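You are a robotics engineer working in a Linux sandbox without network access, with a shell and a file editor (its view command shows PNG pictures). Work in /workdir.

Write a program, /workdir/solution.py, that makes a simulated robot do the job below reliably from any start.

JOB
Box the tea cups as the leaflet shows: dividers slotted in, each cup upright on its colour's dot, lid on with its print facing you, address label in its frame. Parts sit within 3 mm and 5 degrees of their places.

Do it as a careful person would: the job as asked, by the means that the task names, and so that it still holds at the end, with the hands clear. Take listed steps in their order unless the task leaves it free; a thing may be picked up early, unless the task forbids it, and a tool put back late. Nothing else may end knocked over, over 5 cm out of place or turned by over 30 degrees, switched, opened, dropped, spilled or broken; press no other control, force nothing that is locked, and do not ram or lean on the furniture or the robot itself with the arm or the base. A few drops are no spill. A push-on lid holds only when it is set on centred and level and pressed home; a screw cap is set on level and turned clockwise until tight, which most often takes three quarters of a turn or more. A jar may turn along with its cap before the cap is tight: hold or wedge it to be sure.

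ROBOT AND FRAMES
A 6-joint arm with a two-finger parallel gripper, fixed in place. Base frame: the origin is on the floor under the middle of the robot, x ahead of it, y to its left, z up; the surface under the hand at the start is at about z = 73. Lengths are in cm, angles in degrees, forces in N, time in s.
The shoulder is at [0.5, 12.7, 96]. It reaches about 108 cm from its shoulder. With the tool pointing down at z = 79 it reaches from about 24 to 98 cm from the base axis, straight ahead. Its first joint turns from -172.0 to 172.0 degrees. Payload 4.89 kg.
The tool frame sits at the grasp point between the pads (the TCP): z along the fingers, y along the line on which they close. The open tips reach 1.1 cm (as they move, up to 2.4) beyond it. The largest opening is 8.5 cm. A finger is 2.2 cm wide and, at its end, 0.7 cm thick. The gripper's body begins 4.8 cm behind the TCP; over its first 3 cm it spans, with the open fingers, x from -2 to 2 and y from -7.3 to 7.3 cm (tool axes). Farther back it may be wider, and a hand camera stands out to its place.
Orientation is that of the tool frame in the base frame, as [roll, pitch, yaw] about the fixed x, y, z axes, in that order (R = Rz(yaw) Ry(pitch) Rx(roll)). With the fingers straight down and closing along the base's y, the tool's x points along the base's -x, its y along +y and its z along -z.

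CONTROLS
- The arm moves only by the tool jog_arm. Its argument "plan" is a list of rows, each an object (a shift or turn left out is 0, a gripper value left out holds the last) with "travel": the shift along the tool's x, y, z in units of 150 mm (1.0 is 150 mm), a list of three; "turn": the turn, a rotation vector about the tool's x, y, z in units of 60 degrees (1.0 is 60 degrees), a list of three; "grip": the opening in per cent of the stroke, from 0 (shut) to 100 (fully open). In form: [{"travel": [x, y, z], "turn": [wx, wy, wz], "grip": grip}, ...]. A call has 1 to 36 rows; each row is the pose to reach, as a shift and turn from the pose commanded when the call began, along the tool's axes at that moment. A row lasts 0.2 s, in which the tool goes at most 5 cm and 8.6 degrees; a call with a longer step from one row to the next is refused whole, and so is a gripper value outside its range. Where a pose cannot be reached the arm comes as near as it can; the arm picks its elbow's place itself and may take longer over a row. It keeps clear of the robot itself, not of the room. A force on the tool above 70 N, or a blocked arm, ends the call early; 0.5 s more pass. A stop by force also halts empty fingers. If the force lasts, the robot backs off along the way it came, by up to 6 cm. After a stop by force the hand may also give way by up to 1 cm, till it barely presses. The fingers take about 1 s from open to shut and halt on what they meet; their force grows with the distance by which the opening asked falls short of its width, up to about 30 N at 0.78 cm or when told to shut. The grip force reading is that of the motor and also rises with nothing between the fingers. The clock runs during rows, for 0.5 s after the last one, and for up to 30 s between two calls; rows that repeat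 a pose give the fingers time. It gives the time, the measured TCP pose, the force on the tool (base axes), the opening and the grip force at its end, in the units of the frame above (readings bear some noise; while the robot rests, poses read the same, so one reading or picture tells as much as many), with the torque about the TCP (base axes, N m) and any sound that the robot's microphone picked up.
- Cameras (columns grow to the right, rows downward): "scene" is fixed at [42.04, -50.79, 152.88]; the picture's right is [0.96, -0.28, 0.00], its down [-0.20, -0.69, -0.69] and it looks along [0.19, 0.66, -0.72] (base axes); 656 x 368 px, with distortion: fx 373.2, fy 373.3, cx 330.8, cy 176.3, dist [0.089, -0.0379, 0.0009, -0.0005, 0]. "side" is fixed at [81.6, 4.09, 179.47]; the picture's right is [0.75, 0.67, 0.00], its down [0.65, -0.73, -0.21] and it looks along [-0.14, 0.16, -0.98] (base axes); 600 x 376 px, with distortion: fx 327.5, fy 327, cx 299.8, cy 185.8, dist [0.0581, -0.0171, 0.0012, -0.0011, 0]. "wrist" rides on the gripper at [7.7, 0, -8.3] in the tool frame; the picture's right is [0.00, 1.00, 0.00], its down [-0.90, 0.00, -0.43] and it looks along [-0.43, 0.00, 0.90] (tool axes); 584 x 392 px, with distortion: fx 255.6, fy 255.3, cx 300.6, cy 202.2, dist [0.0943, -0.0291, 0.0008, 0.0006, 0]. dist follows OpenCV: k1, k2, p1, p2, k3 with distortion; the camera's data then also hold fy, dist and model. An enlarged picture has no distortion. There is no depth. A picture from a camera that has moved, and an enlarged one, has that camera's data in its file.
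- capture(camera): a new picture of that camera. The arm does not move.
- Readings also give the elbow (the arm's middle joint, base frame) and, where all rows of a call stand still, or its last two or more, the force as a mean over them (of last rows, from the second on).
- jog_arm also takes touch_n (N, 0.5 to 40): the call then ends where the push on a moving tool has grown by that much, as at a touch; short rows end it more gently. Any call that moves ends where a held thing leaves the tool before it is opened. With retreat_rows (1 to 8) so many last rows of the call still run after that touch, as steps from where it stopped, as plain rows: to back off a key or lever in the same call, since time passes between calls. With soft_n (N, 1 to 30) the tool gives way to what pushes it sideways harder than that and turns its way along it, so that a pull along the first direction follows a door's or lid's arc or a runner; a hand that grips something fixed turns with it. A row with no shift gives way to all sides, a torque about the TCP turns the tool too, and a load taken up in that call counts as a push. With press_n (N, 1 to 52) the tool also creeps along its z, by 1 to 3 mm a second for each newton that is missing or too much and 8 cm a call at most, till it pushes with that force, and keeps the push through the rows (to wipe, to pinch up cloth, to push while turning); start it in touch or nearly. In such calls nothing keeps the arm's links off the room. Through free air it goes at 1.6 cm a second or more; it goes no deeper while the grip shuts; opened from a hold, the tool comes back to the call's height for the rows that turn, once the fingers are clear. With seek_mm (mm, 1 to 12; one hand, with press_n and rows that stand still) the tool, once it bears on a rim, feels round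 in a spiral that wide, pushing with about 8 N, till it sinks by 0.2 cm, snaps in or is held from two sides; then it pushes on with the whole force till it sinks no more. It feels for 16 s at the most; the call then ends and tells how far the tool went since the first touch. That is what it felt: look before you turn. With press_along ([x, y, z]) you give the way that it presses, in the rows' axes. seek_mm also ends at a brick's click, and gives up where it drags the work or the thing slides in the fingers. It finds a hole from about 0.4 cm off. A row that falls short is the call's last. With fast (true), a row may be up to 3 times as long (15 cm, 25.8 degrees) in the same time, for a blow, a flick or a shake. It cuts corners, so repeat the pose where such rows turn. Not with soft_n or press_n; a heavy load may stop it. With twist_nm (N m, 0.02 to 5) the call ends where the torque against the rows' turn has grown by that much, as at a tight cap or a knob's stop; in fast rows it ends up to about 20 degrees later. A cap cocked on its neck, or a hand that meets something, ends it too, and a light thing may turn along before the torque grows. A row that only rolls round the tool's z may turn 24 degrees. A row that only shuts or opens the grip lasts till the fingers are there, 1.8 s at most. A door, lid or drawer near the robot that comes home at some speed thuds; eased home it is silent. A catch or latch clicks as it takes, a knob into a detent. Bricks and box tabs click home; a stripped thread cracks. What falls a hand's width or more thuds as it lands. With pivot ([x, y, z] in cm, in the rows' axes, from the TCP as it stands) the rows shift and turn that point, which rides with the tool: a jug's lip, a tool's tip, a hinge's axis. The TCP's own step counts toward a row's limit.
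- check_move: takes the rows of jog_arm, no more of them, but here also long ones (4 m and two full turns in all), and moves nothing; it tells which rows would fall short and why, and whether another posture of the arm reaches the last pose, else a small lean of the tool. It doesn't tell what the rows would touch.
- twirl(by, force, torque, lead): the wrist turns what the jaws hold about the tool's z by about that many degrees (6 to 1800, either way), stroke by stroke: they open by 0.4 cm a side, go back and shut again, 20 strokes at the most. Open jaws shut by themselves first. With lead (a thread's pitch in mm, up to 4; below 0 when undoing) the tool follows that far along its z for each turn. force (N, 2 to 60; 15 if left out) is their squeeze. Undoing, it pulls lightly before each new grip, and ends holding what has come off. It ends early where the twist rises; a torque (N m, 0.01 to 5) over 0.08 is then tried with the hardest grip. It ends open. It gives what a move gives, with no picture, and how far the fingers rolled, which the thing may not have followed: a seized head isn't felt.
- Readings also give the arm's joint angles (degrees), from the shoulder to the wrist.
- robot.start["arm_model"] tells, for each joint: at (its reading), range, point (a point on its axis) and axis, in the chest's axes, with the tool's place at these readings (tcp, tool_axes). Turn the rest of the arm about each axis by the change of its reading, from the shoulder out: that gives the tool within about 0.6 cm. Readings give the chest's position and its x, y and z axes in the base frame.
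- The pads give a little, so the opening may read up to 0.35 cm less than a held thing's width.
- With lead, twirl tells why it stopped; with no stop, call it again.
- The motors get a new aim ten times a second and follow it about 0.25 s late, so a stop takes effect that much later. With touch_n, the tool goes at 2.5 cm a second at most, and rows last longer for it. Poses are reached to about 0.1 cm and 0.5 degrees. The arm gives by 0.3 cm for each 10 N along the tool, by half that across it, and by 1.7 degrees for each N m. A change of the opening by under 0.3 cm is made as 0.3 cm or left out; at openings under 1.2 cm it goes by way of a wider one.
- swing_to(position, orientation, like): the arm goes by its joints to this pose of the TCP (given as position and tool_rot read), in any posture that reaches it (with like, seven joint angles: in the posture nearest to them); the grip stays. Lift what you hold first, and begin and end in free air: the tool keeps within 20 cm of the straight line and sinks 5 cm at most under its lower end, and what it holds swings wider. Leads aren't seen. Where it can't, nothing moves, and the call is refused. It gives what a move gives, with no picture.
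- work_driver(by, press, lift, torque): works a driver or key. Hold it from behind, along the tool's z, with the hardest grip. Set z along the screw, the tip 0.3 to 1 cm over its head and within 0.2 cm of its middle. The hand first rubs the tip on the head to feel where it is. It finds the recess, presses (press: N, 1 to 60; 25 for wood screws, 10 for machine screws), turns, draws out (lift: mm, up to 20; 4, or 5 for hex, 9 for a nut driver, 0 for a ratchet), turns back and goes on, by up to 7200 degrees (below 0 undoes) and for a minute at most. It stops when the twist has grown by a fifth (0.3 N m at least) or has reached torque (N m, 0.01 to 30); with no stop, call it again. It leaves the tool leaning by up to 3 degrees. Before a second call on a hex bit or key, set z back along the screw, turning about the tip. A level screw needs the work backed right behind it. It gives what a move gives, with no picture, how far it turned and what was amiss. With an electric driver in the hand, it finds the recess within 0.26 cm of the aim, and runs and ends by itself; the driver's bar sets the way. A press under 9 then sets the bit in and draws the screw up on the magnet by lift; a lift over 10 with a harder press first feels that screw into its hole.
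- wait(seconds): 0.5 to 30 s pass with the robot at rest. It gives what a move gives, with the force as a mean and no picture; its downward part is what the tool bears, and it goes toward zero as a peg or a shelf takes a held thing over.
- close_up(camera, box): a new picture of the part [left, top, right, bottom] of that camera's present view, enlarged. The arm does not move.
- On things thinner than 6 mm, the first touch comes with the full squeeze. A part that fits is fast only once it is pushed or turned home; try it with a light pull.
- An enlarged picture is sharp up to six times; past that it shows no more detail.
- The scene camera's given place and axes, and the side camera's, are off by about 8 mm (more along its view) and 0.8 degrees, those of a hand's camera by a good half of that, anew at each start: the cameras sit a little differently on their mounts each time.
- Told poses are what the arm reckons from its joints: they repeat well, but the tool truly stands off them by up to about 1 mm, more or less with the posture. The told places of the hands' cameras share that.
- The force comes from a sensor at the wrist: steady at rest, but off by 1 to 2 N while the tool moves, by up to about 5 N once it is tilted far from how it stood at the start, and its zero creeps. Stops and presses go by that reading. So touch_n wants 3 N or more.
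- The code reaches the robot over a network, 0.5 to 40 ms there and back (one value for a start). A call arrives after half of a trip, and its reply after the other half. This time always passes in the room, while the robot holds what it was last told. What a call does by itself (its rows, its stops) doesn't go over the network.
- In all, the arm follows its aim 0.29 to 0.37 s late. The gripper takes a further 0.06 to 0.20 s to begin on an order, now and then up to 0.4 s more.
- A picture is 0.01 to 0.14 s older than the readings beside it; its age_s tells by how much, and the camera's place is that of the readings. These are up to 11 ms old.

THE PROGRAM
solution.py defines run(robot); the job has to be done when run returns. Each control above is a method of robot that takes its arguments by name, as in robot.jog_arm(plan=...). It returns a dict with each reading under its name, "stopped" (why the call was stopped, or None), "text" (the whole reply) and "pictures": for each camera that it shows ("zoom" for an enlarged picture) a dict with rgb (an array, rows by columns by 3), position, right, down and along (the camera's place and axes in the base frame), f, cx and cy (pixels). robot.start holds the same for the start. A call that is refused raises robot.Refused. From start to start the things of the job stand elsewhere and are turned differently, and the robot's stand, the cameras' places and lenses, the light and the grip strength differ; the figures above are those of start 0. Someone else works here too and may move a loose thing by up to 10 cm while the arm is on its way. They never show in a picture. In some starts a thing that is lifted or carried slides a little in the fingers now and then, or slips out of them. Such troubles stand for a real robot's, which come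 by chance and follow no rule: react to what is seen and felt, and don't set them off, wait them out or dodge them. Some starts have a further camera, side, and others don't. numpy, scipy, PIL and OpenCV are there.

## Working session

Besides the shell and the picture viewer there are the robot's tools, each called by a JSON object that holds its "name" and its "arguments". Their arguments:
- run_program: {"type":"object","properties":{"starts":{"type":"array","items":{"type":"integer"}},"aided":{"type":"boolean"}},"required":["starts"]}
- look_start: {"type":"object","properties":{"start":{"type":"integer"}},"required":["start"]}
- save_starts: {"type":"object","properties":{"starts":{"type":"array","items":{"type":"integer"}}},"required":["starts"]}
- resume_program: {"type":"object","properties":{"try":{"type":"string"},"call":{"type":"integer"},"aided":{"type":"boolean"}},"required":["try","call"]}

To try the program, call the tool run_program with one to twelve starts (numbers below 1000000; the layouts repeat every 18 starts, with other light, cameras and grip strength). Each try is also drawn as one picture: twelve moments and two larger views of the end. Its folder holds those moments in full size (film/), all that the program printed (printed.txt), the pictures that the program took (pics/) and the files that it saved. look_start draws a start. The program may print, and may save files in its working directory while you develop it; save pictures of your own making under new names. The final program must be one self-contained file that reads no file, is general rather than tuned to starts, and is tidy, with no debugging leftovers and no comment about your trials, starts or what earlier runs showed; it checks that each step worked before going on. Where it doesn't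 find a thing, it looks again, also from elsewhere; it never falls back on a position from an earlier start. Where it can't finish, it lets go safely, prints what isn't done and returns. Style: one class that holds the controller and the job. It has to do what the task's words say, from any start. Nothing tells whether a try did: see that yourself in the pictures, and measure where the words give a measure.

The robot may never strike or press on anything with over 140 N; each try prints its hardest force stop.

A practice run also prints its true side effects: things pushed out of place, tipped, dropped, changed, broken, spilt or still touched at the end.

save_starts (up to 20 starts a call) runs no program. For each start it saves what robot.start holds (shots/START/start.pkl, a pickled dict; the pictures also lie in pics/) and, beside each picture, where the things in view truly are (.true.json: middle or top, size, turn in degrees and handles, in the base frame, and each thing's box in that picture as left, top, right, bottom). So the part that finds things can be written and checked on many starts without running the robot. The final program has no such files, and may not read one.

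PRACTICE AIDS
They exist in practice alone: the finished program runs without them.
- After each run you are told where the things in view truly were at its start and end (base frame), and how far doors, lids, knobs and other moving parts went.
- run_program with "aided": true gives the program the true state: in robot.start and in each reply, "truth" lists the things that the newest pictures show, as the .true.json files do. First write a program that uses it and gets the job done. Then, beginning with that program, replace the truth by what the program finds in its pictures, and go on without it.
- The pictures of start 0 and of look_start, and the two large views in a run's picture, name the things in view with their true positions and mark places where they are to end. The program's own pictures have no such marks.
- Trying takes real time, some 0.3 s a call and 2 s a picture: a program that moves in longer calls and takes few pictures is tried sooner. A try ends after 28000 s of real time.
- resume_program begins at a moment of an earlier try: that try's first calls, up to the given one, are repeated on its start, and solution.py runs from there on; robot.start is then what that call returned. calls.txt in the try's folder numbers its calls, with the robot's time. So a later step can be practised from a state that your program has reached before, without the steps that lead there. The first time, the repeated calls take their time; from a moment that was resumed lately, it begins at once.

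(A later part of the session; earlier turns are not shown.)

{"name": "run_program", "arguments": {"starts": [0]}}

```text
start 0: the program crashed; ended at 303 s after 195 calls; force stops 0; side effects: none; picture: runs/016_start0/film.png
truly, at the start (base frame, cm): long divider middle [55.0, 18.0, 75.5], turned -90.0 degrees; short divider middle [67.5, -12.0, 75.5], turned -90.0 degrees; short divider middle [72.0, -12.0, 75.5], turned -90.0 degrees; short divider middle [76.5, -12.0, 75.5], turned -90.0 degrees; short divider middle [81.0, -12.0, 75.5], turned -90.0 degrees; blue tea cup middle [61.6, 8.8, 76.1], turned 17.0 degrees; green tea cup middle [62.6, 32.5, 76.1], turned -168.0 degrees; yellow tea cup middle [60.2, 24.6, 76.1], turned 45.0 degrees; red tea cup middle [54.4, 36.4, 76.1], turned -79.0 degrees; white tea cup middle [67.7, 50.1, 76.1], turned 64.0 degrees; yellow tea cup middle [71.0, 30.6, 76.1], turned 104.0 degrees; red tea cup middle [48.1, 27.6, 76.1], turned -131.0 degrees; white tea cup middle [88.9, 45.8, 76.1], turned -142.0 degrees; blue tea cup middle [59.2, 45.9, 76.1], turned 154.0 degrees; green tea cup middle [80.8, 34.0, 76.1], turned -167.0 degrees; gift box lid middle [55.2, -13.0, 77.8], turned -84.0 degrees
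truly, at the end (base frame, cm): long divider middle [72.6, 12.1, 76.2], turned -90.0 degrees; short divider middle [72.6, 14.6, 76.2], turned 0.0 degrees; short divider middle [72.6, 9.7, 76.2], turned 0.0 degrees; short divider middle [72.6, 19.4, 76.2], turned 0.0 degrees; short divider middle [72.5, 4.8, 76.2], turned 0.0 degrees; blue tea cup middle [75.0, 7.2, 77.3], turned -26.0 degrees; green tea cup middle [74.8, 2.4, 77.3], turned -168.0 degrees; yellow tea cup middle [74.9, 22.0, 77.3], turned 35.0 degrees; red tea cup middle [54.4, 36.4, 76.1], turned -79.0 degrees; white tea cup middle [74.9, 12.1, 77.3], turned 63.0 degrees; yellow tea cup middle [71.0, 30.6, 76.1], turned 104.0 degrees; red tea cup middle [74.9, 17.0, 77.3], turned -131.0 degrees; white tea cup middle [63.5, 40.1, 76.1], turned -142.0 degrees; blue tea cup middle [59.2, 45.9, 76.1], turned 154.0 degrees; green tea cup middle [80.8, 34.0, 76.1], turned -167.0 degrees; gift box lid middle [55.2, -13.0, 77.8], turned -84.0 degrees
!! take_cup #118 a blue cup is not where it was seen
Traceback (most recent call last):
  File "solution.py", line 1163, in run
    def run(robot): _run(_Counting(robot))
                    ~~~~^^^^^^^^^^^^^^^^^^
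  File "solution.py", line 1107, in run
    CupBoxer(robot).work()
    ~~~~~~~~~~~~~~~~~~~~^^
  File "solution.py", line 1101, in work
    self.pack_cups()
    ~~~~~~~~~~~~~~^^
  File "solution.py", line 1010, in pack_cups
    self.attempt(lambda: self.pack_cup(cell))
    ~~~~~~~~~~~~^^^^^^^^^^^^^^^^^^^^^^^^^^^^^
  File "solution.py", line 826, in attempt
    return step()
  File "solution.py", line 1010, in <lambda>
    self.attempt(lambda: self.pack_cup(cell))
                         ~~~~~~~~~~~~~^^^^^^
  File "solution.py", line 1136, in g
    try: out=f(s,*a,**k)
             ~^^^^^^^^^^
  File "solution.py", line 1003, in pack_cup
    held = self.take_cup(cup)
  File "solution.py", line 1136, in g
    try: out=f(s,*a,**k)
             ~^^^^^^^^^^
  File "solution.py", line 964, in take_cup
    self.cups.remove(cup)
    ~~~~~~~~~~~~~~~~^^^^^
ValueError: The truth value of an array with more than one element is ambiguous. Use a.any() or a.all()
```

```bash
cd /workdir && sed -n '/slot_divider/,$p' runs/016_start0/log.txt | grep -v '^    #' | cut -c1-200 | head -120 | grep -v "^  look" | grep -v "> lower" | head -90
```

```text
> slot_divider 25.00 [72.52, 12.12, 78.24] 90.00 #32
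  = measure_divider {place=[55.01, 18.12, 77.42] yaw=90.00 length=25.00 score=1.31 extra=0.19 strength=[1.22, 0.83]}
< lower -0.04
< lower 0.04
> slot_divider 10.30 [72.52, 4.77, 78.24] -0.00 #45
  = measure_divider {place=[81.03, -11.95, 77.42] yaw=-90.14 length=10.30 score=1.37 extra=-0.01 strength=[0.24, 0.2]}
< lower -0.02
< lower 0.02
> slot_divider 10.30 [72.52, 9.67, 78.24] -0.00 #59
  = measure_divider {place=[72.01, -11.91, 77.42] yaw=-89.86 length=10.30 score=1.36 extra=-0.02 strength=[0.15, 0.37]}
< lower 0.07
< lower 3.92
< lower 0.05
> slot_divider 10.30 [72.52, 14.57, 78.24] -0.00 #74
  = measure_divider {place=[67.56, -11.94, 77.42] yaw=-90.00 length=10.30 score=1.27 extra=0.01 strength=[0.22, 0.36]}
< lower -0.02
< lower 0.03
> slot_divider 10.30 [72.52, 19.47, 78.24] -0.00 #87
  = measure_divider {place=[76.53, -11.91, 77.42] yaw=-90.00 length=10.30 score=1.33 extra=-0.01 strength=[0.17, 0.19]}
< lower 0.05
< lower -0.08
> pack_cup 0 #100
> take_cup {place=[62.67, 32.63, 79.14] colour=green share=0.85 score=0.81 n=3} #100
> plan_cup_grip {place=[62.67, 32.63, 79.14] colour=green share=0.85 score=0.81 n=3} #100
< plan_cup_grip R[180.0, 0.0, 135.0]
> note_cups view [62.67, 32.63, 79.14] #102
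< note_cups {place=[62.69, 32.53, 79.14] colour=green share=0.92 score=0.86 n=1}
> plan_cup_grip {place=[62.69, 32.53, 79.14] colour=green share=0.92 score=0.86 n=1} #102
< plan_cup_grip R[180.0, 0.0, 135.0]
> note_cups view [62.69, 32.53, 79.14] #104
< note_cups {place=[62.71, 32.5, 79.14] colour=green share=0.92 score=0.87 n=1}
< lower -0.04
< take_cup [0.0, 0.0, 0.43]
> put_cup [0.0, 0.0, 0.43] [74.97, 2.32, 80.44] R[180.0, 0.0, 135.0] #108
< lower 0.19
> pack_cup 1 #114
> take_cup {place=[61.66, 9.0, 79.14] colour=blue share=0.82 score=0.88 n=4} #114
> plan_cup_grip {place=[61.66, 9.0, 79.14] colour=blue share=0.82 score=0.88 n=4} #114
< plan_cup_grip R[180.0, 0.0, 165.0]
> note_cups view [61.66, 9.0, 79.14] #116
< note_cups {place=[61.71, 8.89, 79.14] colour=blue share=0.98 score=0.92 n=1}
> plan_cup_grip {place=[61.71, 8.89, 79.14] colour=blue share=0.98 score=0.92 n=1} #116
< plan_cup_grip R[180.0, 0.0, 165.0]
> note_cups view [61.71, 8.89, 79.14] #118
!! take_cup a blue cup is not where it was seen
!! pack_cup a blue cup is not where it was seen
> stand_clear #118
> pack_cup 1 #120
> take_cup {place=[62.66, 14.73, 79.14] colour=blue share=0.79 score=0.66 n=1} #120
> plan_cup_grip {place=[62.66, 14.73, 79.14] colour=blue share=0.79 score=0.66 n=1} #120
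< plan_cup_grip R[180.0, 0.0, 175.0]
> note_cups view [62.66, 14.73, 79.14] #122
< note_cups {place=[62.98, 16.92, 79.14] colour=blue share=0.92 score=0.88 n=1}
> plan_cup_grip {place=[62.98, 16.92, 79.14] colour=blue share=0.92 score=0.88 n=1} #122
< plan_cup_grip R[180.0, 0.0, 175.0]
> note_cups view [62.98, 16.92, 79.14] #124
< note_cups {place=[62.99, 16.87, 79.14] colour=blue share=0.94 score=0.87 n=1}
< lower -0.01
< take_cup [-0.0, 0.0, 0.43]
> put_cup [-0.0, 0.0, 0.43] [74.97, 7.22, 80.44] R[180.0, 0.0, 135.0] #128
< lower 0.23
> pack_cup 2 #134
> take_cup {place=[67.74, 50.28, 79.14] colour=white share=0.81 score=0.89 n=4} #134
> plan_cup_grip {place=[67.74, 50.28, 79.14] colour=white share=0.81 score=0.89 n=4} #134
< plan_cup_grip R[180.0, 0.0, 135.0]
> note_cups view [67.74, 50.28, 79.14] #136
< note_cups {place=[67.77, 50.17, 79.14] colour=white share=0.94 score=0.95 n=1}
> plan_cup_grip {place=[67.77, 50.17, 79.14] colour=white share=0.94 score=0.95 n=1} #136
< plan_cup_grip R[180.0, 0.0, 135.0]
> note_cups view [67.77, 50.17, 79.14] #138
< note_cups {place=[67.8, 50.11, 79.14] colour=white share=0.94 score=0.90 n=1}
```

```bash
cd /workdir && ls && ls src dev runs && wc -l src/*.py && cat src/00_head.py src/10_geom.py
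```

```text
__pycache__
dev
pics
runs
shots
solution.py
src
start0
v
dev:
ba.py
base.py
build.sh
cam.py
collect.py
data.py
e1.py
e2.py
e3.py
e4.py
e5.py
fix0.npy
full.py
hooks.py
log.py
m2.py
m3.py
m4.py
m5.py
m6.py
main.py
meas.py
mont.py
t1.py
t2.py
t3.py
t4.py
t5.py
t6.py
util.py

runs:
002_start0
003_start0
004_start0
005_start0
006_start0
007_start0
008_start0
009_start0
009_start10
009_start5
010_start12
010_start13
010_start15
010_start17
010_start2
010_start4
010_start8
011_start0
012_start0
013_start0
014_start0
015_start0
016_start0

src:
00_head.py
10_geom.py
12_fit.py
20_ctrl.py
30_job.py
   46 src/00_head.py
  157 src/10_geom.py
  329 src/12_fit.py
  235 src/20_ctrl.py
  340 src/30_job.py
 1107 total
"""Pack ten tea cups into their gift box: dividers, cups, lid, address label.

Lengths are in cm, angles in degrees, forces in N; places are in the base frame.
"""
from types import SimpleNamespace

import cv2
import numpy as np
from scipy import ndimage
from scipy.optimize import least_squares
from scipy.signal import fftconvolve
from scipy.spatial.transform import Rotation

X, Y, Z = np.eye(3)

# The hand.
STROKE = 8.5
CAMERA_AT = np.array([7.7, 0.0, -8.3])
CAMERA_TILT = 25.4
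ROLL_LIMIT = 168.0

# The box; heights count from the table.
TABLE_ABOUT = 73.0
FLOOR = 1.3
WALL = 5.3
PITCH = 4.9
DOT_RADIUS = 1.41
BOX_HALF = np.array([5.57, 12.9])
CELLS = np.array([[row * PITCH / 2, col * PITCH, 0.0] for row in (1, -1) for col in range(-2, 3)])

# The parts.
LONG, SHORT = 25.0, 10.3
DIVIDER_HEIGHT, DIVIDER_THICKNESS = 4.0, 0.3
RACK_TOP = 4.48
CUP_HEIGHT, CUP_RADIUS, CUP_BORE = 6.2, 2.1, 1.75
LID_HALF = np.array([13.25, 5.93])
FRAME_AT, FRAME_HALF, FRAME_LINE = 8.42, np.array([4.1, 2.9]), 0.2
LID_HEIGHT, HANDLE_HEIGHT = 6.9, 2.7
LABEL_HALF, LABEL_HEIGHT = np.array([3.7, 2.5]), 3.65
LEAFLET_WIDTH, LEAFLET_LEAN = 42.8, 60.0
LID_SEAT, HANDLE_WIDTH = 1.2, 1.4
AISLE = 5.0
CUP_OPENING = 6.0
HUES = {"red": 358, "yellow": 45, "green": 140, "blue": 220}


def turn(axis, degrees):
    """Rotation matrix about a unit axis."""
    return Rotation.from_rotvec(np.asarray(axis, float) * degrees, degrees=True).as_matrix()


def turn_vector(matrix):
    return Rotation.from_matrix(matrix).as_rotvec(degrees=True)


def facing(yaw=0.0, pitch=0.0):
    """Tool axes, fingers down. At yaw 0 the camera is on the robot's side; pitch below 0 points away from it."""
    return turn(Z, yaw) @ turn(Y, pitch) @ np.diag([-1.0, 1.0, -1.0])


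def heading(vector):
    return np.degrees(np.arctan2(vector[1], vector[0]))


def wrap(angle, period=360.0):
    return (angle + period / 2) % period - period / 2


def flat(vector):
    """Length in the horizontal plane."""
    return np.linalg.norm(np.asarray(vector)[..., :2], axis=-1)


def at_height(point, z):
    return np.array([point[0], point[1], z], float)


def tip_reach(opening):
    """How far the fingertips stand beyond the TCP at this opening."""
    return np.sqrt(5.71 ** 2 - (opening / 2 - 0.6) ** 2) - 3.28


def circle(count):
    angles = np.arange(count) * 2 * np.pi / count
    return np.stack([np.cos(angles), np.sin(angles), np.zeros(count)], 1)


def make_view(picture, mount=np.zeros(6), opening=STROKE):
    """A picture with its camera model; mount corrects the told place and axes of the camera."""
    left, _, right = np.linalg.svd(np.array([picture[k] for k in ("right", "down", "along")], float).T)
    view = SimpleNamespace(
        rgb=np.asarray(picture["rgb"], np.float32), opening=opening,
        told_place=np.array(picture["position"], float), told_axes=left @ right,
        focal=np.array([picture["f"], picture.get("fy", picture["f"])], float),
        middle=np.array([picture["cx"], picture["cy"]], float),
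        dist=np.array(picture.get("dist", np.zeros(5)), float))
    remount(view, mount)
    return view


def remount(view, mount):
    view.place = view.told_place + view.told_axes @ mount[:3]
    view.axes = view.told_axes @ Rotation.from_rotvec(mount[3:], degrees=True).as_matrix()


def project(view, points):
    """Pixels of the points; those behind or far beside the camera land outside the picture."""
    local = (np.asarray(points, float) - view.place) @ view.axes
    depth = np.maximum(local[..., 2], 1e-3)
    x, y = local[..., 0] / depth, local[..., 1] / depth
    k1, k2, p1, p2, k3 = view.dist
    r = np.minimum(x * x + y * y, 2.5)
    gain = 1 + r * (k1 + r * (k2 + r * k3))
    bent = np.stack([x * gain + np.clip(2 * p1 * x * y + p2 * (r + 2 * x * x), -0.1, 0.1),
                     y * gain + np.clip(2 * p2 * x * y + p1 * (r + 2 * y * y), -0.1, 0.1)], -1)
    return np.clip(bent * view.focal + view.middle, -1e4, 1e4)


def in_picture(view, points, border=2):
    pixels = project(view, points)
    return np.all((pixels >= border) & (pixels <= np.array(view.rgb.shape[1::-1]) - 1 - border), axis=-1)


def sample(view, points):
    """Colours at a two-dimensional array of points."""
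    pixels = project(view, points).astype(np.float32)
    colours = cv2.remap(view.rgb, pixels[..., 0], pixels[..., 1], cv2.INTER_CUBIC, borderMode=cv2.BORDER_REPLICATE)
    return np.clip(colours, 0, 255)


def level_grid(centre, half, step):
    """Points of a level plane round the centre; rows run along x and columns along y."""
    xs, ys = (np.arange(-int(h / step), int(h / step) + 1) * step for h in np.broadcast_to(half, 2))
    return np.asarray(centre, float) + xs[:, None, None] * X + ys[None, :, None] * Y


def saturation(rgb):
    return (rgb.max(-1) - rgb.min(-1)) / (rgb.max(-1) + 12)


def hue(rgb):
    return np.degrees(np.arctan2(np.sqrt(3) * (rgb[..., 1] - rgb[..., 2]),
                                 2 * rgb[..., 0] - rgb[..., 1] - rgb[..., 2])) % 360


def colour_name(rgb):
    """The name of the prevailing colour among the samples."""
    rgb = np.median(rgb.reshape(-1, 3), axis=0)
    if (rgb.max() - rgb.min()) / (rgb.max() + 3) < 0.36:
        return "white"
    return min(HUES, key=lambda name: abs(wrap(hue(rgb) - HUES[name])))


def radii(radius, step):
    """Offsets of a square kernel as complex numbers."""
    ticks = np.arange(-int(radius / step) - 1, int(radius / step) + 2) * step
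    return ticks[:, None] + 1j * ticks[None, :]


def peak_offsets(score, offsets):
    """For each row of scores, the offset of its peak (between the samples) and the peak's height."""
    rows = np.arange(len(score))
    best = np.clip(np.argmax(score, 1), 1, score.shape[1] - 2)
    before, peak, after = score[rows, best - 1], score[rows, best], score[rows, best + 1]
    shift = np.clip(0.5 * (after - before) / np.maximum(2 * peak - before - after, 1e-9), -1, 1)
    return offsets[best] + shift * (offsets[1] - offsets[0]), peak


def find_dot_grid(view, centre, half):
    """The likeliest middle and turn of the two rows of coloured dots, with a score."""
    step = 0.25
    grid = level_grid(at_height(centre, TABLE_ABOUT + FLOOR), half, step)
    rgb = sample(view, grid)
    vivid = np.clip(saturation(rgb), 0.2, 0.5) / 0.3 * in_picture(view, grid)
    r = np.abs(radii(2.3, step))
    inner, outer = r < 1.1, (r > 1.7) & (r < 2.3)
    spots = np.clip(fftconvolve(vivid, inner / inner.sum() - outer / outer.sum(), "same"), 0, 0.7)
    best = (0.0, None, 0.0)
    for yaw in range(-30, 31, 3):
        score = sum(ndimage.shift(spots, -cell[:2] / step, order=0) for cell in CELLS @ turn(Z, yaw).T) / 0.7
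        index = np.unravel_index(np.argmax(score), score.shape)
        if score[index] > best[0]:
            best = (score[index], grid[index], float(yaw))
    return best


def find_dot(view, centre, reach):
    """The middle of the dark ring round a dot near this place, or None where too little of it shows."""
    rays = circle(40)
    for span in (reach, 0.3, 0.25):
        offsets = np.linspace(max(DOT_RADIUS - span, 0.3), DOT_RADIUS + span, 41)
        points = centre + rays[:, None] * offsets[None, :, None]
        if not in_picture(view, points).all():
            return None
        light = np.log(sample(view, points).max(-1) + 10)
        ridge = ndimage.gaussian_filter1d(light, 0.08 / (offsets[1] - offsets[0]), axis=1, order=2, mode="nearest")
        ring = centre + rays * peak_offsets(ridge, offsets)[0][:, None]
        fit = least_squares(lambda p: np.append(flat(ring[:, :2] - p[:2]) - p[2], 0.3 * (p[2] - DOT_RADIUS)),
                            [centre[0], centre[1], DOT_RADIUS], loss="cauchy", f_scale=0.04)
        centre = at_height(fit.x, centre[2])
    return centre if np.mean(np.abs(fit.fun) < 0.06) > 0.8 and abs(fit.x[2] - DOT_RADIUS) < 0.15 else None
```

```bash
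cd /workdir && cat src/12_fit.py
```

```text
def shows(view, points):
    """Whether the points lie in the picture and clear of the fingers."""
    local = (np.asarray(points, float) - view.place) @ view.axes
    across, down = (local[..., k] / np.maximum(local[..., 2], 1e-3) for k in (0, 1))
    return in_picture(view, points) & ((down < 0.08 + 0.006 * view.opening) | (np.abs(across) < view.opening / 24))


def light(rgb):
    return np.log(rgb + 12)


def slope(values, step, order=1, blur=0.7):
    """A derivative along each row of samples, per pixel; the samples lie step pixels apart."""
    return ndimage.gaussian_filter1d(values, blur / step, 1, order=order, mode="nearest") / step ** order


def any_edge(rgb, step, _scale=None):
    return np.linalg.norm(slope(light(rgb), step), axis=-1)


def rising_edge(rgb, step, _scale):
    return slope(light(rgb.max(-1)), step)


def paper_edge(rgb, step, _scale):
    return -slope(light(rgb.min(-1)), step)


def gold_line(rgb, step, scale):
    """How clearly the frame's line runs through each sample, at scale pixels to the centimetre."""
    blur = max(0.8, 0.4 * FRAME_LINE * scale)
    return -slope(np.sqrt(np.maximum(rgb[..., 1] - 0.6 * rgb[..., 2], 0) + 4) / 3, step, 2, blur) * blur ** 2


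def fit_outline(views, model, state, reaches, response=any_edge, weights=None):
    """Fit a model's edges to the pictures. The model gives points and tangents for a state.

    Returns the state and the share of the model's visible points that found an edge where the fit puts it.
    """
    start = state = np.array(state, float)
    weights = np.full(len(state), 0.05) if weights is None else np.asarray(weights)
    for reach in reaches:
        points, tangents = model(state)
        marks, count = [], 0
        for view in views:
            index = np.flatnonzero(shows(view, points))
            if len(index) < 3:
                continue
            pixels = project(view, points[index])
            normals = (project(view, points[index] + 0.01 * tangents[index]) - pixels)[:, ::-1] * [-1, 1]
            normals /= np.linalg.norm(normals, axis=1, keepdims=True) + 1e-12
            scale = view.focal[0] / np.median((points[index] - view.place) @ view.axes[:, 2])
            span = max(reach * scale, 1.2)
            offsets = np.linspace(-1, 1, 81) * (span + 3 + 0.15 * scale)
            rays = (pixels[:, None] + normals[:, None] * offsets[None, :, None]).astype(np.float32)
            rgb = cv2.remap(view.rgb, rays[..., 0], rays[..., 1], cv2.INTER_CUBIC, borderMode=cv2.BORDER_REPLICATE)
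            inside = np.abs(offsets) <= span
            shift, strength = peak_offsets(
                response(np.clip(rgb, 0, 255), offsets[1] - offsets[0], scale)[:, inside], offsets[inside])
            found = (strength > 0.04) & (np.abs(shift) < 0.95 * span)
            marks.append((view, index[found], (pixels + normals * shift[:, None])[found], normals[found], scale))
            count += len(index)
        if count == 0 or sum(len(mark[1]) for mark in marks) < 2 * len(state):
            return state, 0.0

        def misfit(state):
            points = model(state)[0]
            return np.concatenate([np.sum((project(view, points[index]) - pixels) * normals, 1) / scale
                                   for view, index, pixels, normals, scale in marks] + [weights * (state - start)])

        fit = least_squares(misfit, state, loss="cauchy", f_scale=reach / 5)
        state = fit.x
    limits = np.concatenate([np.full(len(mark[1]), max(0.05, 0.6 / mark[4])) for mark in marks])
    return state, np.sum(np.abs(fit.fun[:len(limits)]) < limits) / count


def edge_field(rgb):
    """The direction of the edges in a picture as doubled angles, of length near 1 where an edge is clear."""
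    logs = ndimage.gaussian_filter(light(rgb), (0.8, 0.8, 0))
    slopes = np.gradient(logs, axis=0) + 1j * np.gradient(logs, axis=1)
    return np.sum(slopes ** 2, -1) / (np.sum(np.abs(slopes) ** 2, -1) + 0.04 ** 2)


def peaks(score, least, spacing):
    """Indices of the local maxima above the least score, the highest first."""
    found = np.argwhere((score == ndimage.maximum_filter(score, spacing)) & (score > least))
    return sorted(map(tuple, found), key=lambda index: -score[index])


def bore_outline(centre, axes=np.eye(3)):
    rays = circle(48) @ axes.T
    return centre + rays * CUP_BORE, np.cross(axes[:, 2], rays)


def blend(views, grid, feature, margin=0.0):
    """A feature of the pictures on a level grid, averaged over the views with most weight on the steepest."""
    total, seen = 0.0, 1e-3
    size = 2 * int(margin / (grid[1, 0, 0] - grid[0, 0, 0])) + 1
    for view in views:
        weight = ndimage.minimum_filter(shows(view, grid), size, mode="nearest") * (
            (view.place[2] - grid[0, 0, 2]) / np.linalg.norm(grid - view.place, axis=-1)) ** 3
        total, seen = total + weight * feature(sample(view, grid)), seen + weight
    return total / seen


def match(grid, radius, yaws, *layers):
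    """Slide a turning template over the grid. A layer is a feature map and its weights at (along, across).

    Returns the best score at each place and the yaw that gave it.
    """
    offsets = radii(radius, grid[1, 0, 0] - grid[0, 0, 0])
    best, best_yaw = np.full(grid.shape[:2], -np.inf), np.zeros(grid.shape[:2])
    for yaw in yaws:
        local = offsets * np.exp(-1j * np.radians(yaw))
        score = sum(cv2.filter2D(feature.astype(np.float32), -1, weights(local.real, local.imag).astype(np.float32),
                                 borderType=cv2.BORDER_CONSTANT) for feature, weights in layers)
        best_yaw[score > best] = yaw
        best = np.maximum(best, score)
    return best, best_yaw


def mean_over(mask):
    return mask / np.sum(mask)


def outside(along, across, half):
    """The distance beyond a rectangle's outline; below 0 within it."""
    return np.maximum(np.abs(along) - half[0], np.abs(across) - half[1])


def tinted(rgb, middle, spread, least):
    """From 0 to 1, how surely a colour has about that hue and at least that saturation."""
    return (np.clip((saturation(rgb) - least) / 0.1, 0, 1)
            * np.clip((spread - np.abs(wrap(hue(rgb) - middle))) / 8, 0, 1))


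def card_brown(rgb):
    return tinted(rgb, 32, 24, 0.15)


def gold(rgb):
    return tinted(rgb, 40, 28, 0.2)


def maroon(rgb):
    return tinted(rgb, 350, 24, 0.2)


def thin_lines(rgb):
    """From 0 to 1, how clearly a thin bright line of the dividers' colour runs through each sample."""
    logs = light(rgb[..., 0])
    xx, xy, yy = (ndimage.gaussian_filter(logs, 1.3, order=order) for order in ((2, 0), (1, 1), (0, 2)))
    on_lid = ndimage.grey_opening(maroon(rgb), 3)
    return np.clip((np.hypot(xx - yy, 2 * xy) - xx - yy) / 0.08, 0, 1) * card_brown(rgb) * (1 - ndimage.maximum_filter(on_lid, 9))


def find_dividers(views, centre, half, length, yaws=range(0, 180, 2)):
    """Standing dividers of this length whose top edges lie at the centre's height, the clearest first."""
    grid = level_grid(centre, half, 0.12)

    def weights(along, across):
        strip, past = np.exp(-(across / 0.16) ** 2), np.abs(along) - length / 2
        return mean_over(strip * (past < 0)) - 0.5 * mean_over(strip * (past > 0.2) * (past < 1.5))

    score, yaw = match(grid, length / 2 + 1.5, yaws, (blend(views, grid, thin_lines), weights))
    return [SimpleNamespace(place=grid[index], yaw=yaw[index], length=length, score=score[index])
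            for index in peaks(score, 0.3, int(6 / 0.12))]


def find_lid(views, centre, half):
    """The lid whose top lies at the centre's height; its yaw points from the handle to the frame."""
    grid = level_grid(centre, half, 0.25)

    def top(along, across):
        beyond = outside(along, across, LID_HALF)
        return mean_over(beyond < 0) - 0.5 * mean_over((beyond > 0.2) * (beyond < 1.5))

    def frame(along, across):
        beyond = np.abs(outside(along - FRAME_AT, across, FRAME_HALF))
        return mean_over(beyond < 0.25) - mean_over((beyond > 0.5) * (beyond < 1.0))

    golden = blend(views, grid, gold)
    score, yaw = match(grid, 17, range(0, 360, 3), (np.maximum(blend(views, grid, maroon), golden), top), (golden, frame))
    index = np.unravel_index(np.argmax(score), score.shape)
    return SimpleNamespace(place=grid[index], yaw=yaw[index], score=score[index])


def find_label(views, centre, half):
    """The label lying at the centre's height; its yaw is the way its text reads."""
    grid = level_grid(centre, half, 0.15)

    def paper(rgb):
        logs = light(rgb.min(-1))
        sheet = ndimage.grey_closing(logs, 7)
        return np.clip((logs - ndimage.minimum_filter(sheet, 9)) / 0.25, 0, 1) * (saturation(rgb) < 0.2)

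    def ink(rgb):
        logs = light(rgb.max(-1))
        return np.clip((ndimage.grey_closing(logs, 7) - logs) / 0.4, 0, 1)

    def margin(along, across):
        beyond = outside(along, across, LABEL_HALF)
        return mean_over((beyond < -0.08) * (beyond > -0.4)) - mean_over((beyond > 0.1) * (beyond < 0.45))

    def barcode(along, across):
        return mean_over(outside(along, across + 1.4, (2.5, 0.45)) < 0) - mean_over(np.abs(outside(along, across, LABEL_HALF)) < 0.3)

    score, yaw = match(grid, 5.2, range(0, 360, 4), (blend(views, grid, paper), margin), (blend(views, grid, ink), barcode))
    index = np.unravel_index(np.argmax(score), score.shape)
    return SimpleNamespace(place=grid[index], yaw=yaw[index], score=score[index])


def find_leaflet(views, centre, half):
    """The middle of the leaflet's lower edge, which lies at the centre's height, and the way it leans back."""
    grid = level_grid(centre, half, 0.25)

    def brighter(rgb):
        return np.clip(ndimage.gaussian_filter(light(rgb.min(-1)), 1, order=(1, 0)) / 0.06, -1, 1)

    def foot(along, across):
        strip, past = np.exp(-(along / 0.3) ** 2), np.abs(across) - LEAFLET_WIDTH / 2
        return mean_over(strip * (past < 0)) - 0.3 * mean_over(strip * (past > 0.3) * (past < 3))

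    score, yaw = match(grid, LEAFLET_WIDTH / 2 + 3, np.arange(-20, 20.1, 1), (blend(views, grid, brighter), foot))
    index = np.unravel_index(np.argmax(score), score.shape)
    return SimpleNamespace(place=grid[index], yaw=yaw[index], score=score[index])


def find_cups(views, centre, half):
    """Upright cups whose rims lie at the centre's height, the clearest first."""
    grid = level_grid(centre, half, 0.1)
    offsets = radii(CUP_RADIUS + 0.3, 0.1)
    ring = sum(np.exp(-((np.abs(offsets) - radius) / 0.1) ** 2) for radius in (CUP_BORE, CUP_RADIUS))
    kernel = mean_over(ring) * np.exp(-2j * np.angle(offsets))
    score = blend(views, grid, lambda rgb: fftconvolve(edge_field(rgb), kernel, "same").real, 1.8)
    cups = []
    for index in peaks(score, 0.55, 60):
        watching = [view for view in views if shows(view, bore_outline(grid[index])[0]).mean() > 0.8]
        place, share = fit_outline(watching, lambda p: bore_outline(at_height(p, centre[2])), grid[index][:2],
                                   (0.25, 0.12), rising_edge)
        place = at_height(place, centre[2])
        if share > 0.3:
            inside = place + circle(24)[None] * np.array([1.3, 1.6, 1.9])[:, None, None]
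            colour = colour_name(np.array([sample(view, inside) for view in watching]))
            cups.append(SimpleNamespace(place=place, colour=colour, share=share, score=score[index], n=len(watching)))
    return cups


def rectangle(half, step=0.25, inset=0.35):
    """Points on the outline of a level rectangle, with their anticlockwise tangents."""
    points, tangents = [], []
    for quarter in range(4):
        out, ahead = turn(Z, 90 * quarter)[:, :2].T
        span = half[1 - quarter % 2] - inset
        for t in np.linspace(-span, span, int(2 * span / step)):
            points.append(out * half[quarter % 2] + ahead * t)
            tangents.append(ahead)
    return np.array(points), np.array(tangents)


def placed(outline, place, axes):
    return place + outline[0] @ axes.T, outline[1] @ axes.T


def fit_level(views, outline, thing, reaches, response):
    """The place and yaw at which a level outline fits the pictures, starting from the thing's."""
    height = thing.place[2]
    state, share = fit_outline(views, lambda p: placed(outline, at_height(p, height), turn(Z, p[2])),
                               [*thing.place[:2], thing.yaw], reaches, response, [0.05, 0.05, 0.005])
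    return SimpleNamespace(place=at_height(state, height), yaw=state[2], share=share)


def frame_outline():
    """The line of the gold frame, from the middle of the lid's top."""
    points, tangents = rectangle(FRAME_HALF)
    return points + X * FRAME_AT, tangents


def hand_points(opening):
    """Points on the hand's surface, in the tool frame."""
    half, tip = opening / 2, tip_reach(opening)
    profile = np.array([(1.1, half, tip), (1.1, half + 0.7, tip), (1.1, half + 1.3, tip - 0.8), (1.4, half + 1.3, -1.2),
                        (1.4, half + 3.2, -2.2), (2.0, max(half + 3.7, 6.2), -5.5), (2.0, 7.3, -7.8), (3.75, 3.75, -10)])
    camera = np.array([(3.75, 1.5, -9.3), (6.3, 1.5, -9.3), (8.8, 1.5, -8.2), (9.8, 1.5, -10.6), (7.3, 1.5, -11.7)])
    cable = np.array([(-2.0, 1.5, -8.2), (-5.7, 1.5, -8.2), (-5.7, 1.5, -12.0)])

    def dense(corners):
        return np.concatenate([np.linspace(a, b, 4) for a, b in zip(corners, corners[1:])])

    return np.concatenate([dense(profile) * (x, y, 1) for x in (-1, 0, 1) for y in (-1, 1)]
                          + [dense(part) * (1, y, 1) for part in (camera, cable) for y in (-1, 0, 1)])


def pinching(yaw, elevation):
    """Tool axes that point along the yaw and down by the elevation, with one finger over the other."""
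    return turn(Z, yaw) @ turn(Y, elevation - 90) @ facing(90)


def measure_divider(view, divider):
    """The divider's place and yaw from a picture taken nearly in its plane, or None where it is not there."""
    along, across, _ = turn(Z, divider.yaw).T
    half = divider.length / 2
    ts, ss = np.arange(-half + 0.2, half - 0.1, 0.1), np.arange(-50, 51) * 0.025
    pixel = np.linalg.norm(divider.place - view.place) / view.focal[0]
    rgb = sample(view, divider.place + ts[:, None, None] * along + ss[None, :, None] * across)
    edges = np.minimum(any_edge(rgb, 0.025 / pixel), 0.3)
    tops = np.sqrt(np.roll(edges, 6, 1) * np.roll(edges, -6, 1)) * card_brown(rgb) * light(rgb[..., 0])
    ends = np.arange(-36, 37) / 2
    first, last = (grid[..., None] for grid in np.meshgrid(ends, ends, indexing="ij"))
    columns = 50 + first + (last - first) * (ts + half) / (2 * half)
    score = ndimage.map_coordinates(tops, [np.arange(len(ts)) + 0 * columns, columns], order=1).mean(-1)
    first, last = ends[list(np.unravel_index(np.argmax(score), score.shape))] * 0.025
    yaw = divider.yaw + np.degrees((last - first) / (2 * half))
    place, along = divider.place + across * (first + last) / 2, turn(Z, yaw) @ X

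    offsets = np.arange(-60, 61) * 0.025
    rays = place + along * (half + offsets[:, None]) * np.array([-1, 1])[:, None, None]
    if not shows(view, rays[:, 60]).all():
        return None
    rgb = sample(view, rays)
    brown = card_brown(rgb)
    stops = any_edge(rgb, 0.025 / pixel) * np.roll(brown, 8, 1) * (1.1 - np.roll(brown, -8, 1))
    (back, front), strength = peak_offsets(stops[:, 10:-10], offsets[10:-10])
    if strength.min() < 0.02 or abs(back + front) > 0.5:
        return None
    return SimpleNamespace(place=place + along * (front - back) / 2, yaw=yaw, length=divider.length,
                           score=score.max(), extra=back + front, strength=strength)
```

```bash
cd /workdir && cat src/20_ctrl.py
```

```text
class Trouble(Exception):
    """A step did not work."""


class CupBoxer:
    """The arm's controller and the packing job."""

    def __init__(self, robot):
        self.robot = robot
        self.reading = robot.start
        self.aim, self.aim_axes = self.pose()
        self.mount = np.zeros(6)
        self.balance = np.ones(3)
        self.table = TABLE_ABOUT
        self.box = self.box_axes = None
        self.lid = self.label = self.leaflet = None
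        self.cups, self.dividers = [], []
        self.measure_arm(robot.start)

    # ---------------------------------------------------------------- the arm

    def measure_arm(self, start):
        """Link lengths from the arm's model."""
        model = start["arm_model"]
        points, axes = np.array(model["point"]), np.array(model["axis"])
        side = axes[1]

        def in_plane(vector):
            return np.linalg.norm(vector - side * (vector @ side))

        wrist = points[5] + axes[5] * ((points[6] - points[5]) @ axes[5])
        self.arm = SimpleNamespace(
            shoulder=np.array(start["chest position"]) + points[0],
            length=in_plane(points[3] - points[1]) + in_plane(points[4] - points[3]),
            offset=(wrist - points[0]) @ side,
            link=np.linalg.norm(wrist - points[5]),
            tool=np.linalg.norm(np.array(model["tcp"]) - wrist))

    def posture(self, place, axes):
        """How the arm stands for a pose: the reach left over, the last joint's angle and the wrist's joints."""
        arm = self.arm
        wrist = place - axes[:, 2] * arm.tool
        out = wrist - arm.shoulder
        side = turn(Z, heading(out) - np.degrees(np.arcsin(min(1.0, arm.offset / flat(out))))) @ Y
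        link = np.cross(axes[:, 2], side)
        link /= np.linalg.norm(link)
        bend = wrist - link * arm.link
        forearm = bend - side * arm.offset
        roll = np.degrees(np.arctan2(axes[:, 1] @ link, -axes[:, 0] @ link))
        return SimpleNamespace(spare=arm.length - np.linalg.norm(forearm - arm.shoulder), roll=roll,
                               joints=np.array([wrist, bend, (bend + forearm) / 2, forearm]))

    def reaches(self, place, axes, spare=0.3):
        posture = self.posture(place, axes)
        return posture.spare > spare and abs(posture.roll) < ROLL_LIMIT

    def within_reach(self, place, axes, spare=1.0):
        """The place, drawn toward the robot as far as the arm needs."""
        place = np.array(place, float)
        inward = at_height(self.arm.shoulder - place, 0)
        inward /= np.linalg.norm(inward)
        for _ in range(200):
            if self.posture(place, axes).spare > spare:
                break
            place += inward * 0.25
        return place

    def pose(self):
        return (np.array(self.reading["position"], float),
                Rotation.from_euler("xyz", self.reading["tool_rot"], degrees=True).as_matrix())

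    def follow(self, poses, opening=None, free=True, **options):
        """Run through the poses, one to a row. Returns why the arm stopped early, or None."""
        while poses:
            rows = []
            for place, axes in poses[:36]:
                rotation = turn_vector(self.aim_axes.T @ axes)
                if np.linalg.norm(rotation) > 140:
                    break
                rows.append({"travel": (self.aim_axes.T @ (place - self.aim) / 15).tolist(),
                             "turn": (rotation / 60).tolist()})
            if opening is not None:
                rows[0]["grip"] = float(np.clip(100 * opening / STROKE, 0, 100))
            self.reading = self.robot.jog_arm(plan=rows, **options)
            self.aim, self.aim_axes = poses[len(rows) - 1]
            poses = poses[len(rows):]
            place, axes = self.pose()
            twist = turn_vector(axes @ self.aim_axes.T)
            if self.reading["stopped"]:
                self.aim, self.aim_axes = place, axes
                return self.reading["stopped"]
            if free and (np.linalg.norm(place - self.aim) > 0.8 or np.linalg.norm(twist) > 1.5):
                self.aim, self.aim_axes = place, axes
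                return "fell short"
            if free:
                # The rows count from the robot's own aim, so the aim kept here is eased toward the readings.
                trust = 1.0 if np.linalg.norm(place - self.aim) > 0.25 or np.linalg.norm(twist) > 0.8 else 0.2
                self.aim = self.aim + trust * (place - self.aim)
                self.aim_axes = turn(twist, trust) @ self.aim_axes
        return None

    def line(self, start, start_axes, place, axes, step):
        """Poses along a straight line; the tool rolls the way round that its last joint allows."""
        swing = np.cross(start_axes[:, 2], axes[:, 2])
        swing *= np.degrees(np.arcsin(min(1.0, np.linalg.norm(swing)))) / max(np.linalg.norm(swing), 1e-9)
        roll = turn_vector((turn(swing, 1) @ start_axes).T @ axes)[2]
        joint_roll = self.posture(place, axes).roll - self.posture(start, start_axes).roll
        roll = joint_roll + wrap(roll - joint_roll)
        count = int(np.ceil(max(np.linalg.norm(place - start) / step,
                                np.hypot(roll, np.linalg.norm(swing)) / min(8.0, 3 * step + 2), 1)))
        return [(start + (place - start) * t, turn(swing, t) @ start_axes @ turn(Z, roll * t))
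                for t in np.arange(1, count + 1) / count]

    def move(self, place=None, axes=None, opening=None, step=4.0, rest=0, **options):
        place = self.aim if place is None else np.array(place, float)
        axes = self.aim_axes if axes is None else axes
        poses = self.line(self.aim, self.aim_axes, place, axes, step)
        return self.follow(poses + poses[-1:] * rest, opening, **options)

    def travel(self, place, axes, height, opening=None, step=4.0):
        """Rise to this height over the table, cross over in front of the leaflet and come down to the pose."""
        start = at_height(self.aim, max(self.table + height, self.aim[2]))
        end = at_height(place, max(self.table + height, place[2]))
        corners = [(start, self.aim_axes), (end, axes), (np.array(place, float), axes)]
        if self.box is not None and flat(end - start) > 6 and min(start[2], end[2]) < self.table + 30:
            corners[1:1] = [(point - X * max(0.0, point[0] - self.box[0] - AISLE), turned)
                            for point, turned in corners[:2]]
        poses = [(self.aim, self.aim_axes)]
        for corner in corners:
            if np.linalg.norm(corner[0] - poses[-1][0]) > 0.01 or not np.allclose(corner[1], poses[-1][1]):
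                poses += self.line(*poses[-1], *corner, 0.85 * step)
        poses = [(self.within_reach(p, a, 0.1), a) for p, a in poses[1:] or poses]
        stop = self.follow(poses + poses[-1:], opening)
        if stop:
            raise Trouble(f"a move ended early ({stop})")

    def set_jaws(self, opening):
        self.follow([(self.aim, self.aim_axes)] * 3, opening, free=False)
        return self.reading["opening"]

    # ---------------------------------------------------------------- the cameras

    def look(self):
        picture = self.robot.capture(camera="wrist")["pictures"]["wrist"]
        view = make_view(picture, self.mount, self.reading["opening"])
        view.rgb /= self.balance
        return view

    def viewpoint(self, target, distance, yaw=0.0, pitch=0.0, above=0.0):
        """The pose from which the wrist camera has the target at this distance, so many degrees above its middle."""
        axes = facing(yaw, pitch)
        sight = axes @ turn(Y, above - CAMERA_TILT) @ Z
        return target - sight * distance - axes @ CAMERA_AT, axes

    def look_at(self, target, distance, yaw=0.0, pitch=0.0, above=0.0):
        """Look from that viewpoint, or from the nearest one in reach, with the jaws open."""
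        for pitch in np.arange(pitch, -46, -5):
            place, axes = self.viewpoint(target, distance, yaw, pitch, above)
            if flat(self.within_reach(place, axes) - place) < 0.1 * distance:
                break
        self.travel(self.within_reach(place, axes), axes, 18, STROKE)
        return self.look()

    # ---------------------------------------------------------------- the box

    def in_box(self, point):
        return self.box + np.asarray(point, float) @ self.box_axes.T

    def box_guesses(self):
        """Places where a picture shows something like the dots, the clearest first; then from further viewpoints."""
        views = [make_view(picture) for picture in self.robot.start["pictures"].values()]
        for y in (None, 10, -25, 40, -50):
            if y is not None:
                self.travel([60, y, self.table + 45], facing(), 35, STROKE)
                views = [self.look()]
            guesses = [find_dot_grid(view, [72, 0], (40, 70)) for view in views]
            for score, centre, yaw in sorted(guesses, key=lambda guess: -guess[0]):
                if score > 5.5:
                    yield centre, yaw

    def find_box(self):
        for centre, yaw in self.box_guesses():
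            place, axes = self.viewpoint(centre, 38, 0, 12)
            self.travel(self.within_reach(place, axes), axes, 30, STROKE)
            score, centre, yaw = find_dot_grid(self.look(), centre, 25)
            if score > 6 and self.calibrate(centre, yaw):
                return
        raise RuntimeError("the box was not found")

    def calibrate(self, centre, yaw):
        """Fit the box's pose and the wrist camera's mounting to the dots, seen from several sides."""
        views = [self.look_at(centre, distance, side, pitch, 4) for side, pitch, distance in (
            (45, 15, 28), (90, 22, 33), (90, -8, 31), (0, 12, 25), (-45, 15, 28), (-90, 22, 33), (-90, -8, 31))]
        guesses = [find_dot_grid(view, centre, 16) for view in views]
        dots = [middle + CELLS @ turn(Z, turned).T for _, middle, turned in guesses]
        state = np.concatenate([np.zeros(6), centre, [0, 0, yaw]])

        def layout(state):
            for view in views:
                remount(view, state[:6])
            return state[6:9] + CELLS @ turn(state[9:], 1).T

        for reach in (0.6, 0.3):
            seen = [(view, cell, find_dot(view, dot, reach)) for view, guess in zip(views, dots)
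                    for cell, dot in enumerate(guess)]
            seen = [(view, cell, project(view, dot)) for view, cell, dot in seen if dot is not None]
            if len(seen) < 25:
                return False

            def misfit(state):
                model = layout(state)
                return np.concatenate([project(view, model[cell]) - pixel for view, cell, pixel in seen]
                                      + [0.2 * state[:6], 0.3 * state[9:11]])

            fit = least_squares(misfit, state, loss="cauchy" if reach < 0.5 else "soft_l1", f_scale=0.4)
            state = fit.x
            dots = [layout(state)] * len(views)
        if len({cell for _, cell, _ in seen}) < len(CELLS) or np.median(np.abs(fit.fun)) > 0.5:
            return False
        self.mount, self.box, self.box_axes = state[:6], state[6:9], turn(Z, state[11])
        self.box_yaw = state[11]
        self.table = self.box[2] - FLOOR
        pixels = np.concatenate([view.rgb[::4, ::4].reshape(-1, 3) for view in views]) + 1
        self.balance = self.balance * np.median(pixels / pixels.mean(1, keepdims=True), axis=0)
        self.dot_colours = [self.dot_colour([view for view, c, _ in seen if c == cell], dots[0][cell])
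                            for cell in range(len(CELLS))]
        return True

    @staticmethod
    def dot_colour(views, dot):
        """The dot's colour, taken against the floor round it."""
        points = dot + circle(16)[None] * np.array([0.5, 0.9, 1.8])[:, None, None]
        colours = [sample(view, points) for view in views]
        return colour_name(np.array([200 * rgb[:2] / np.median(rgb[2] + 1, axis=0) for rgb in colours]))
```

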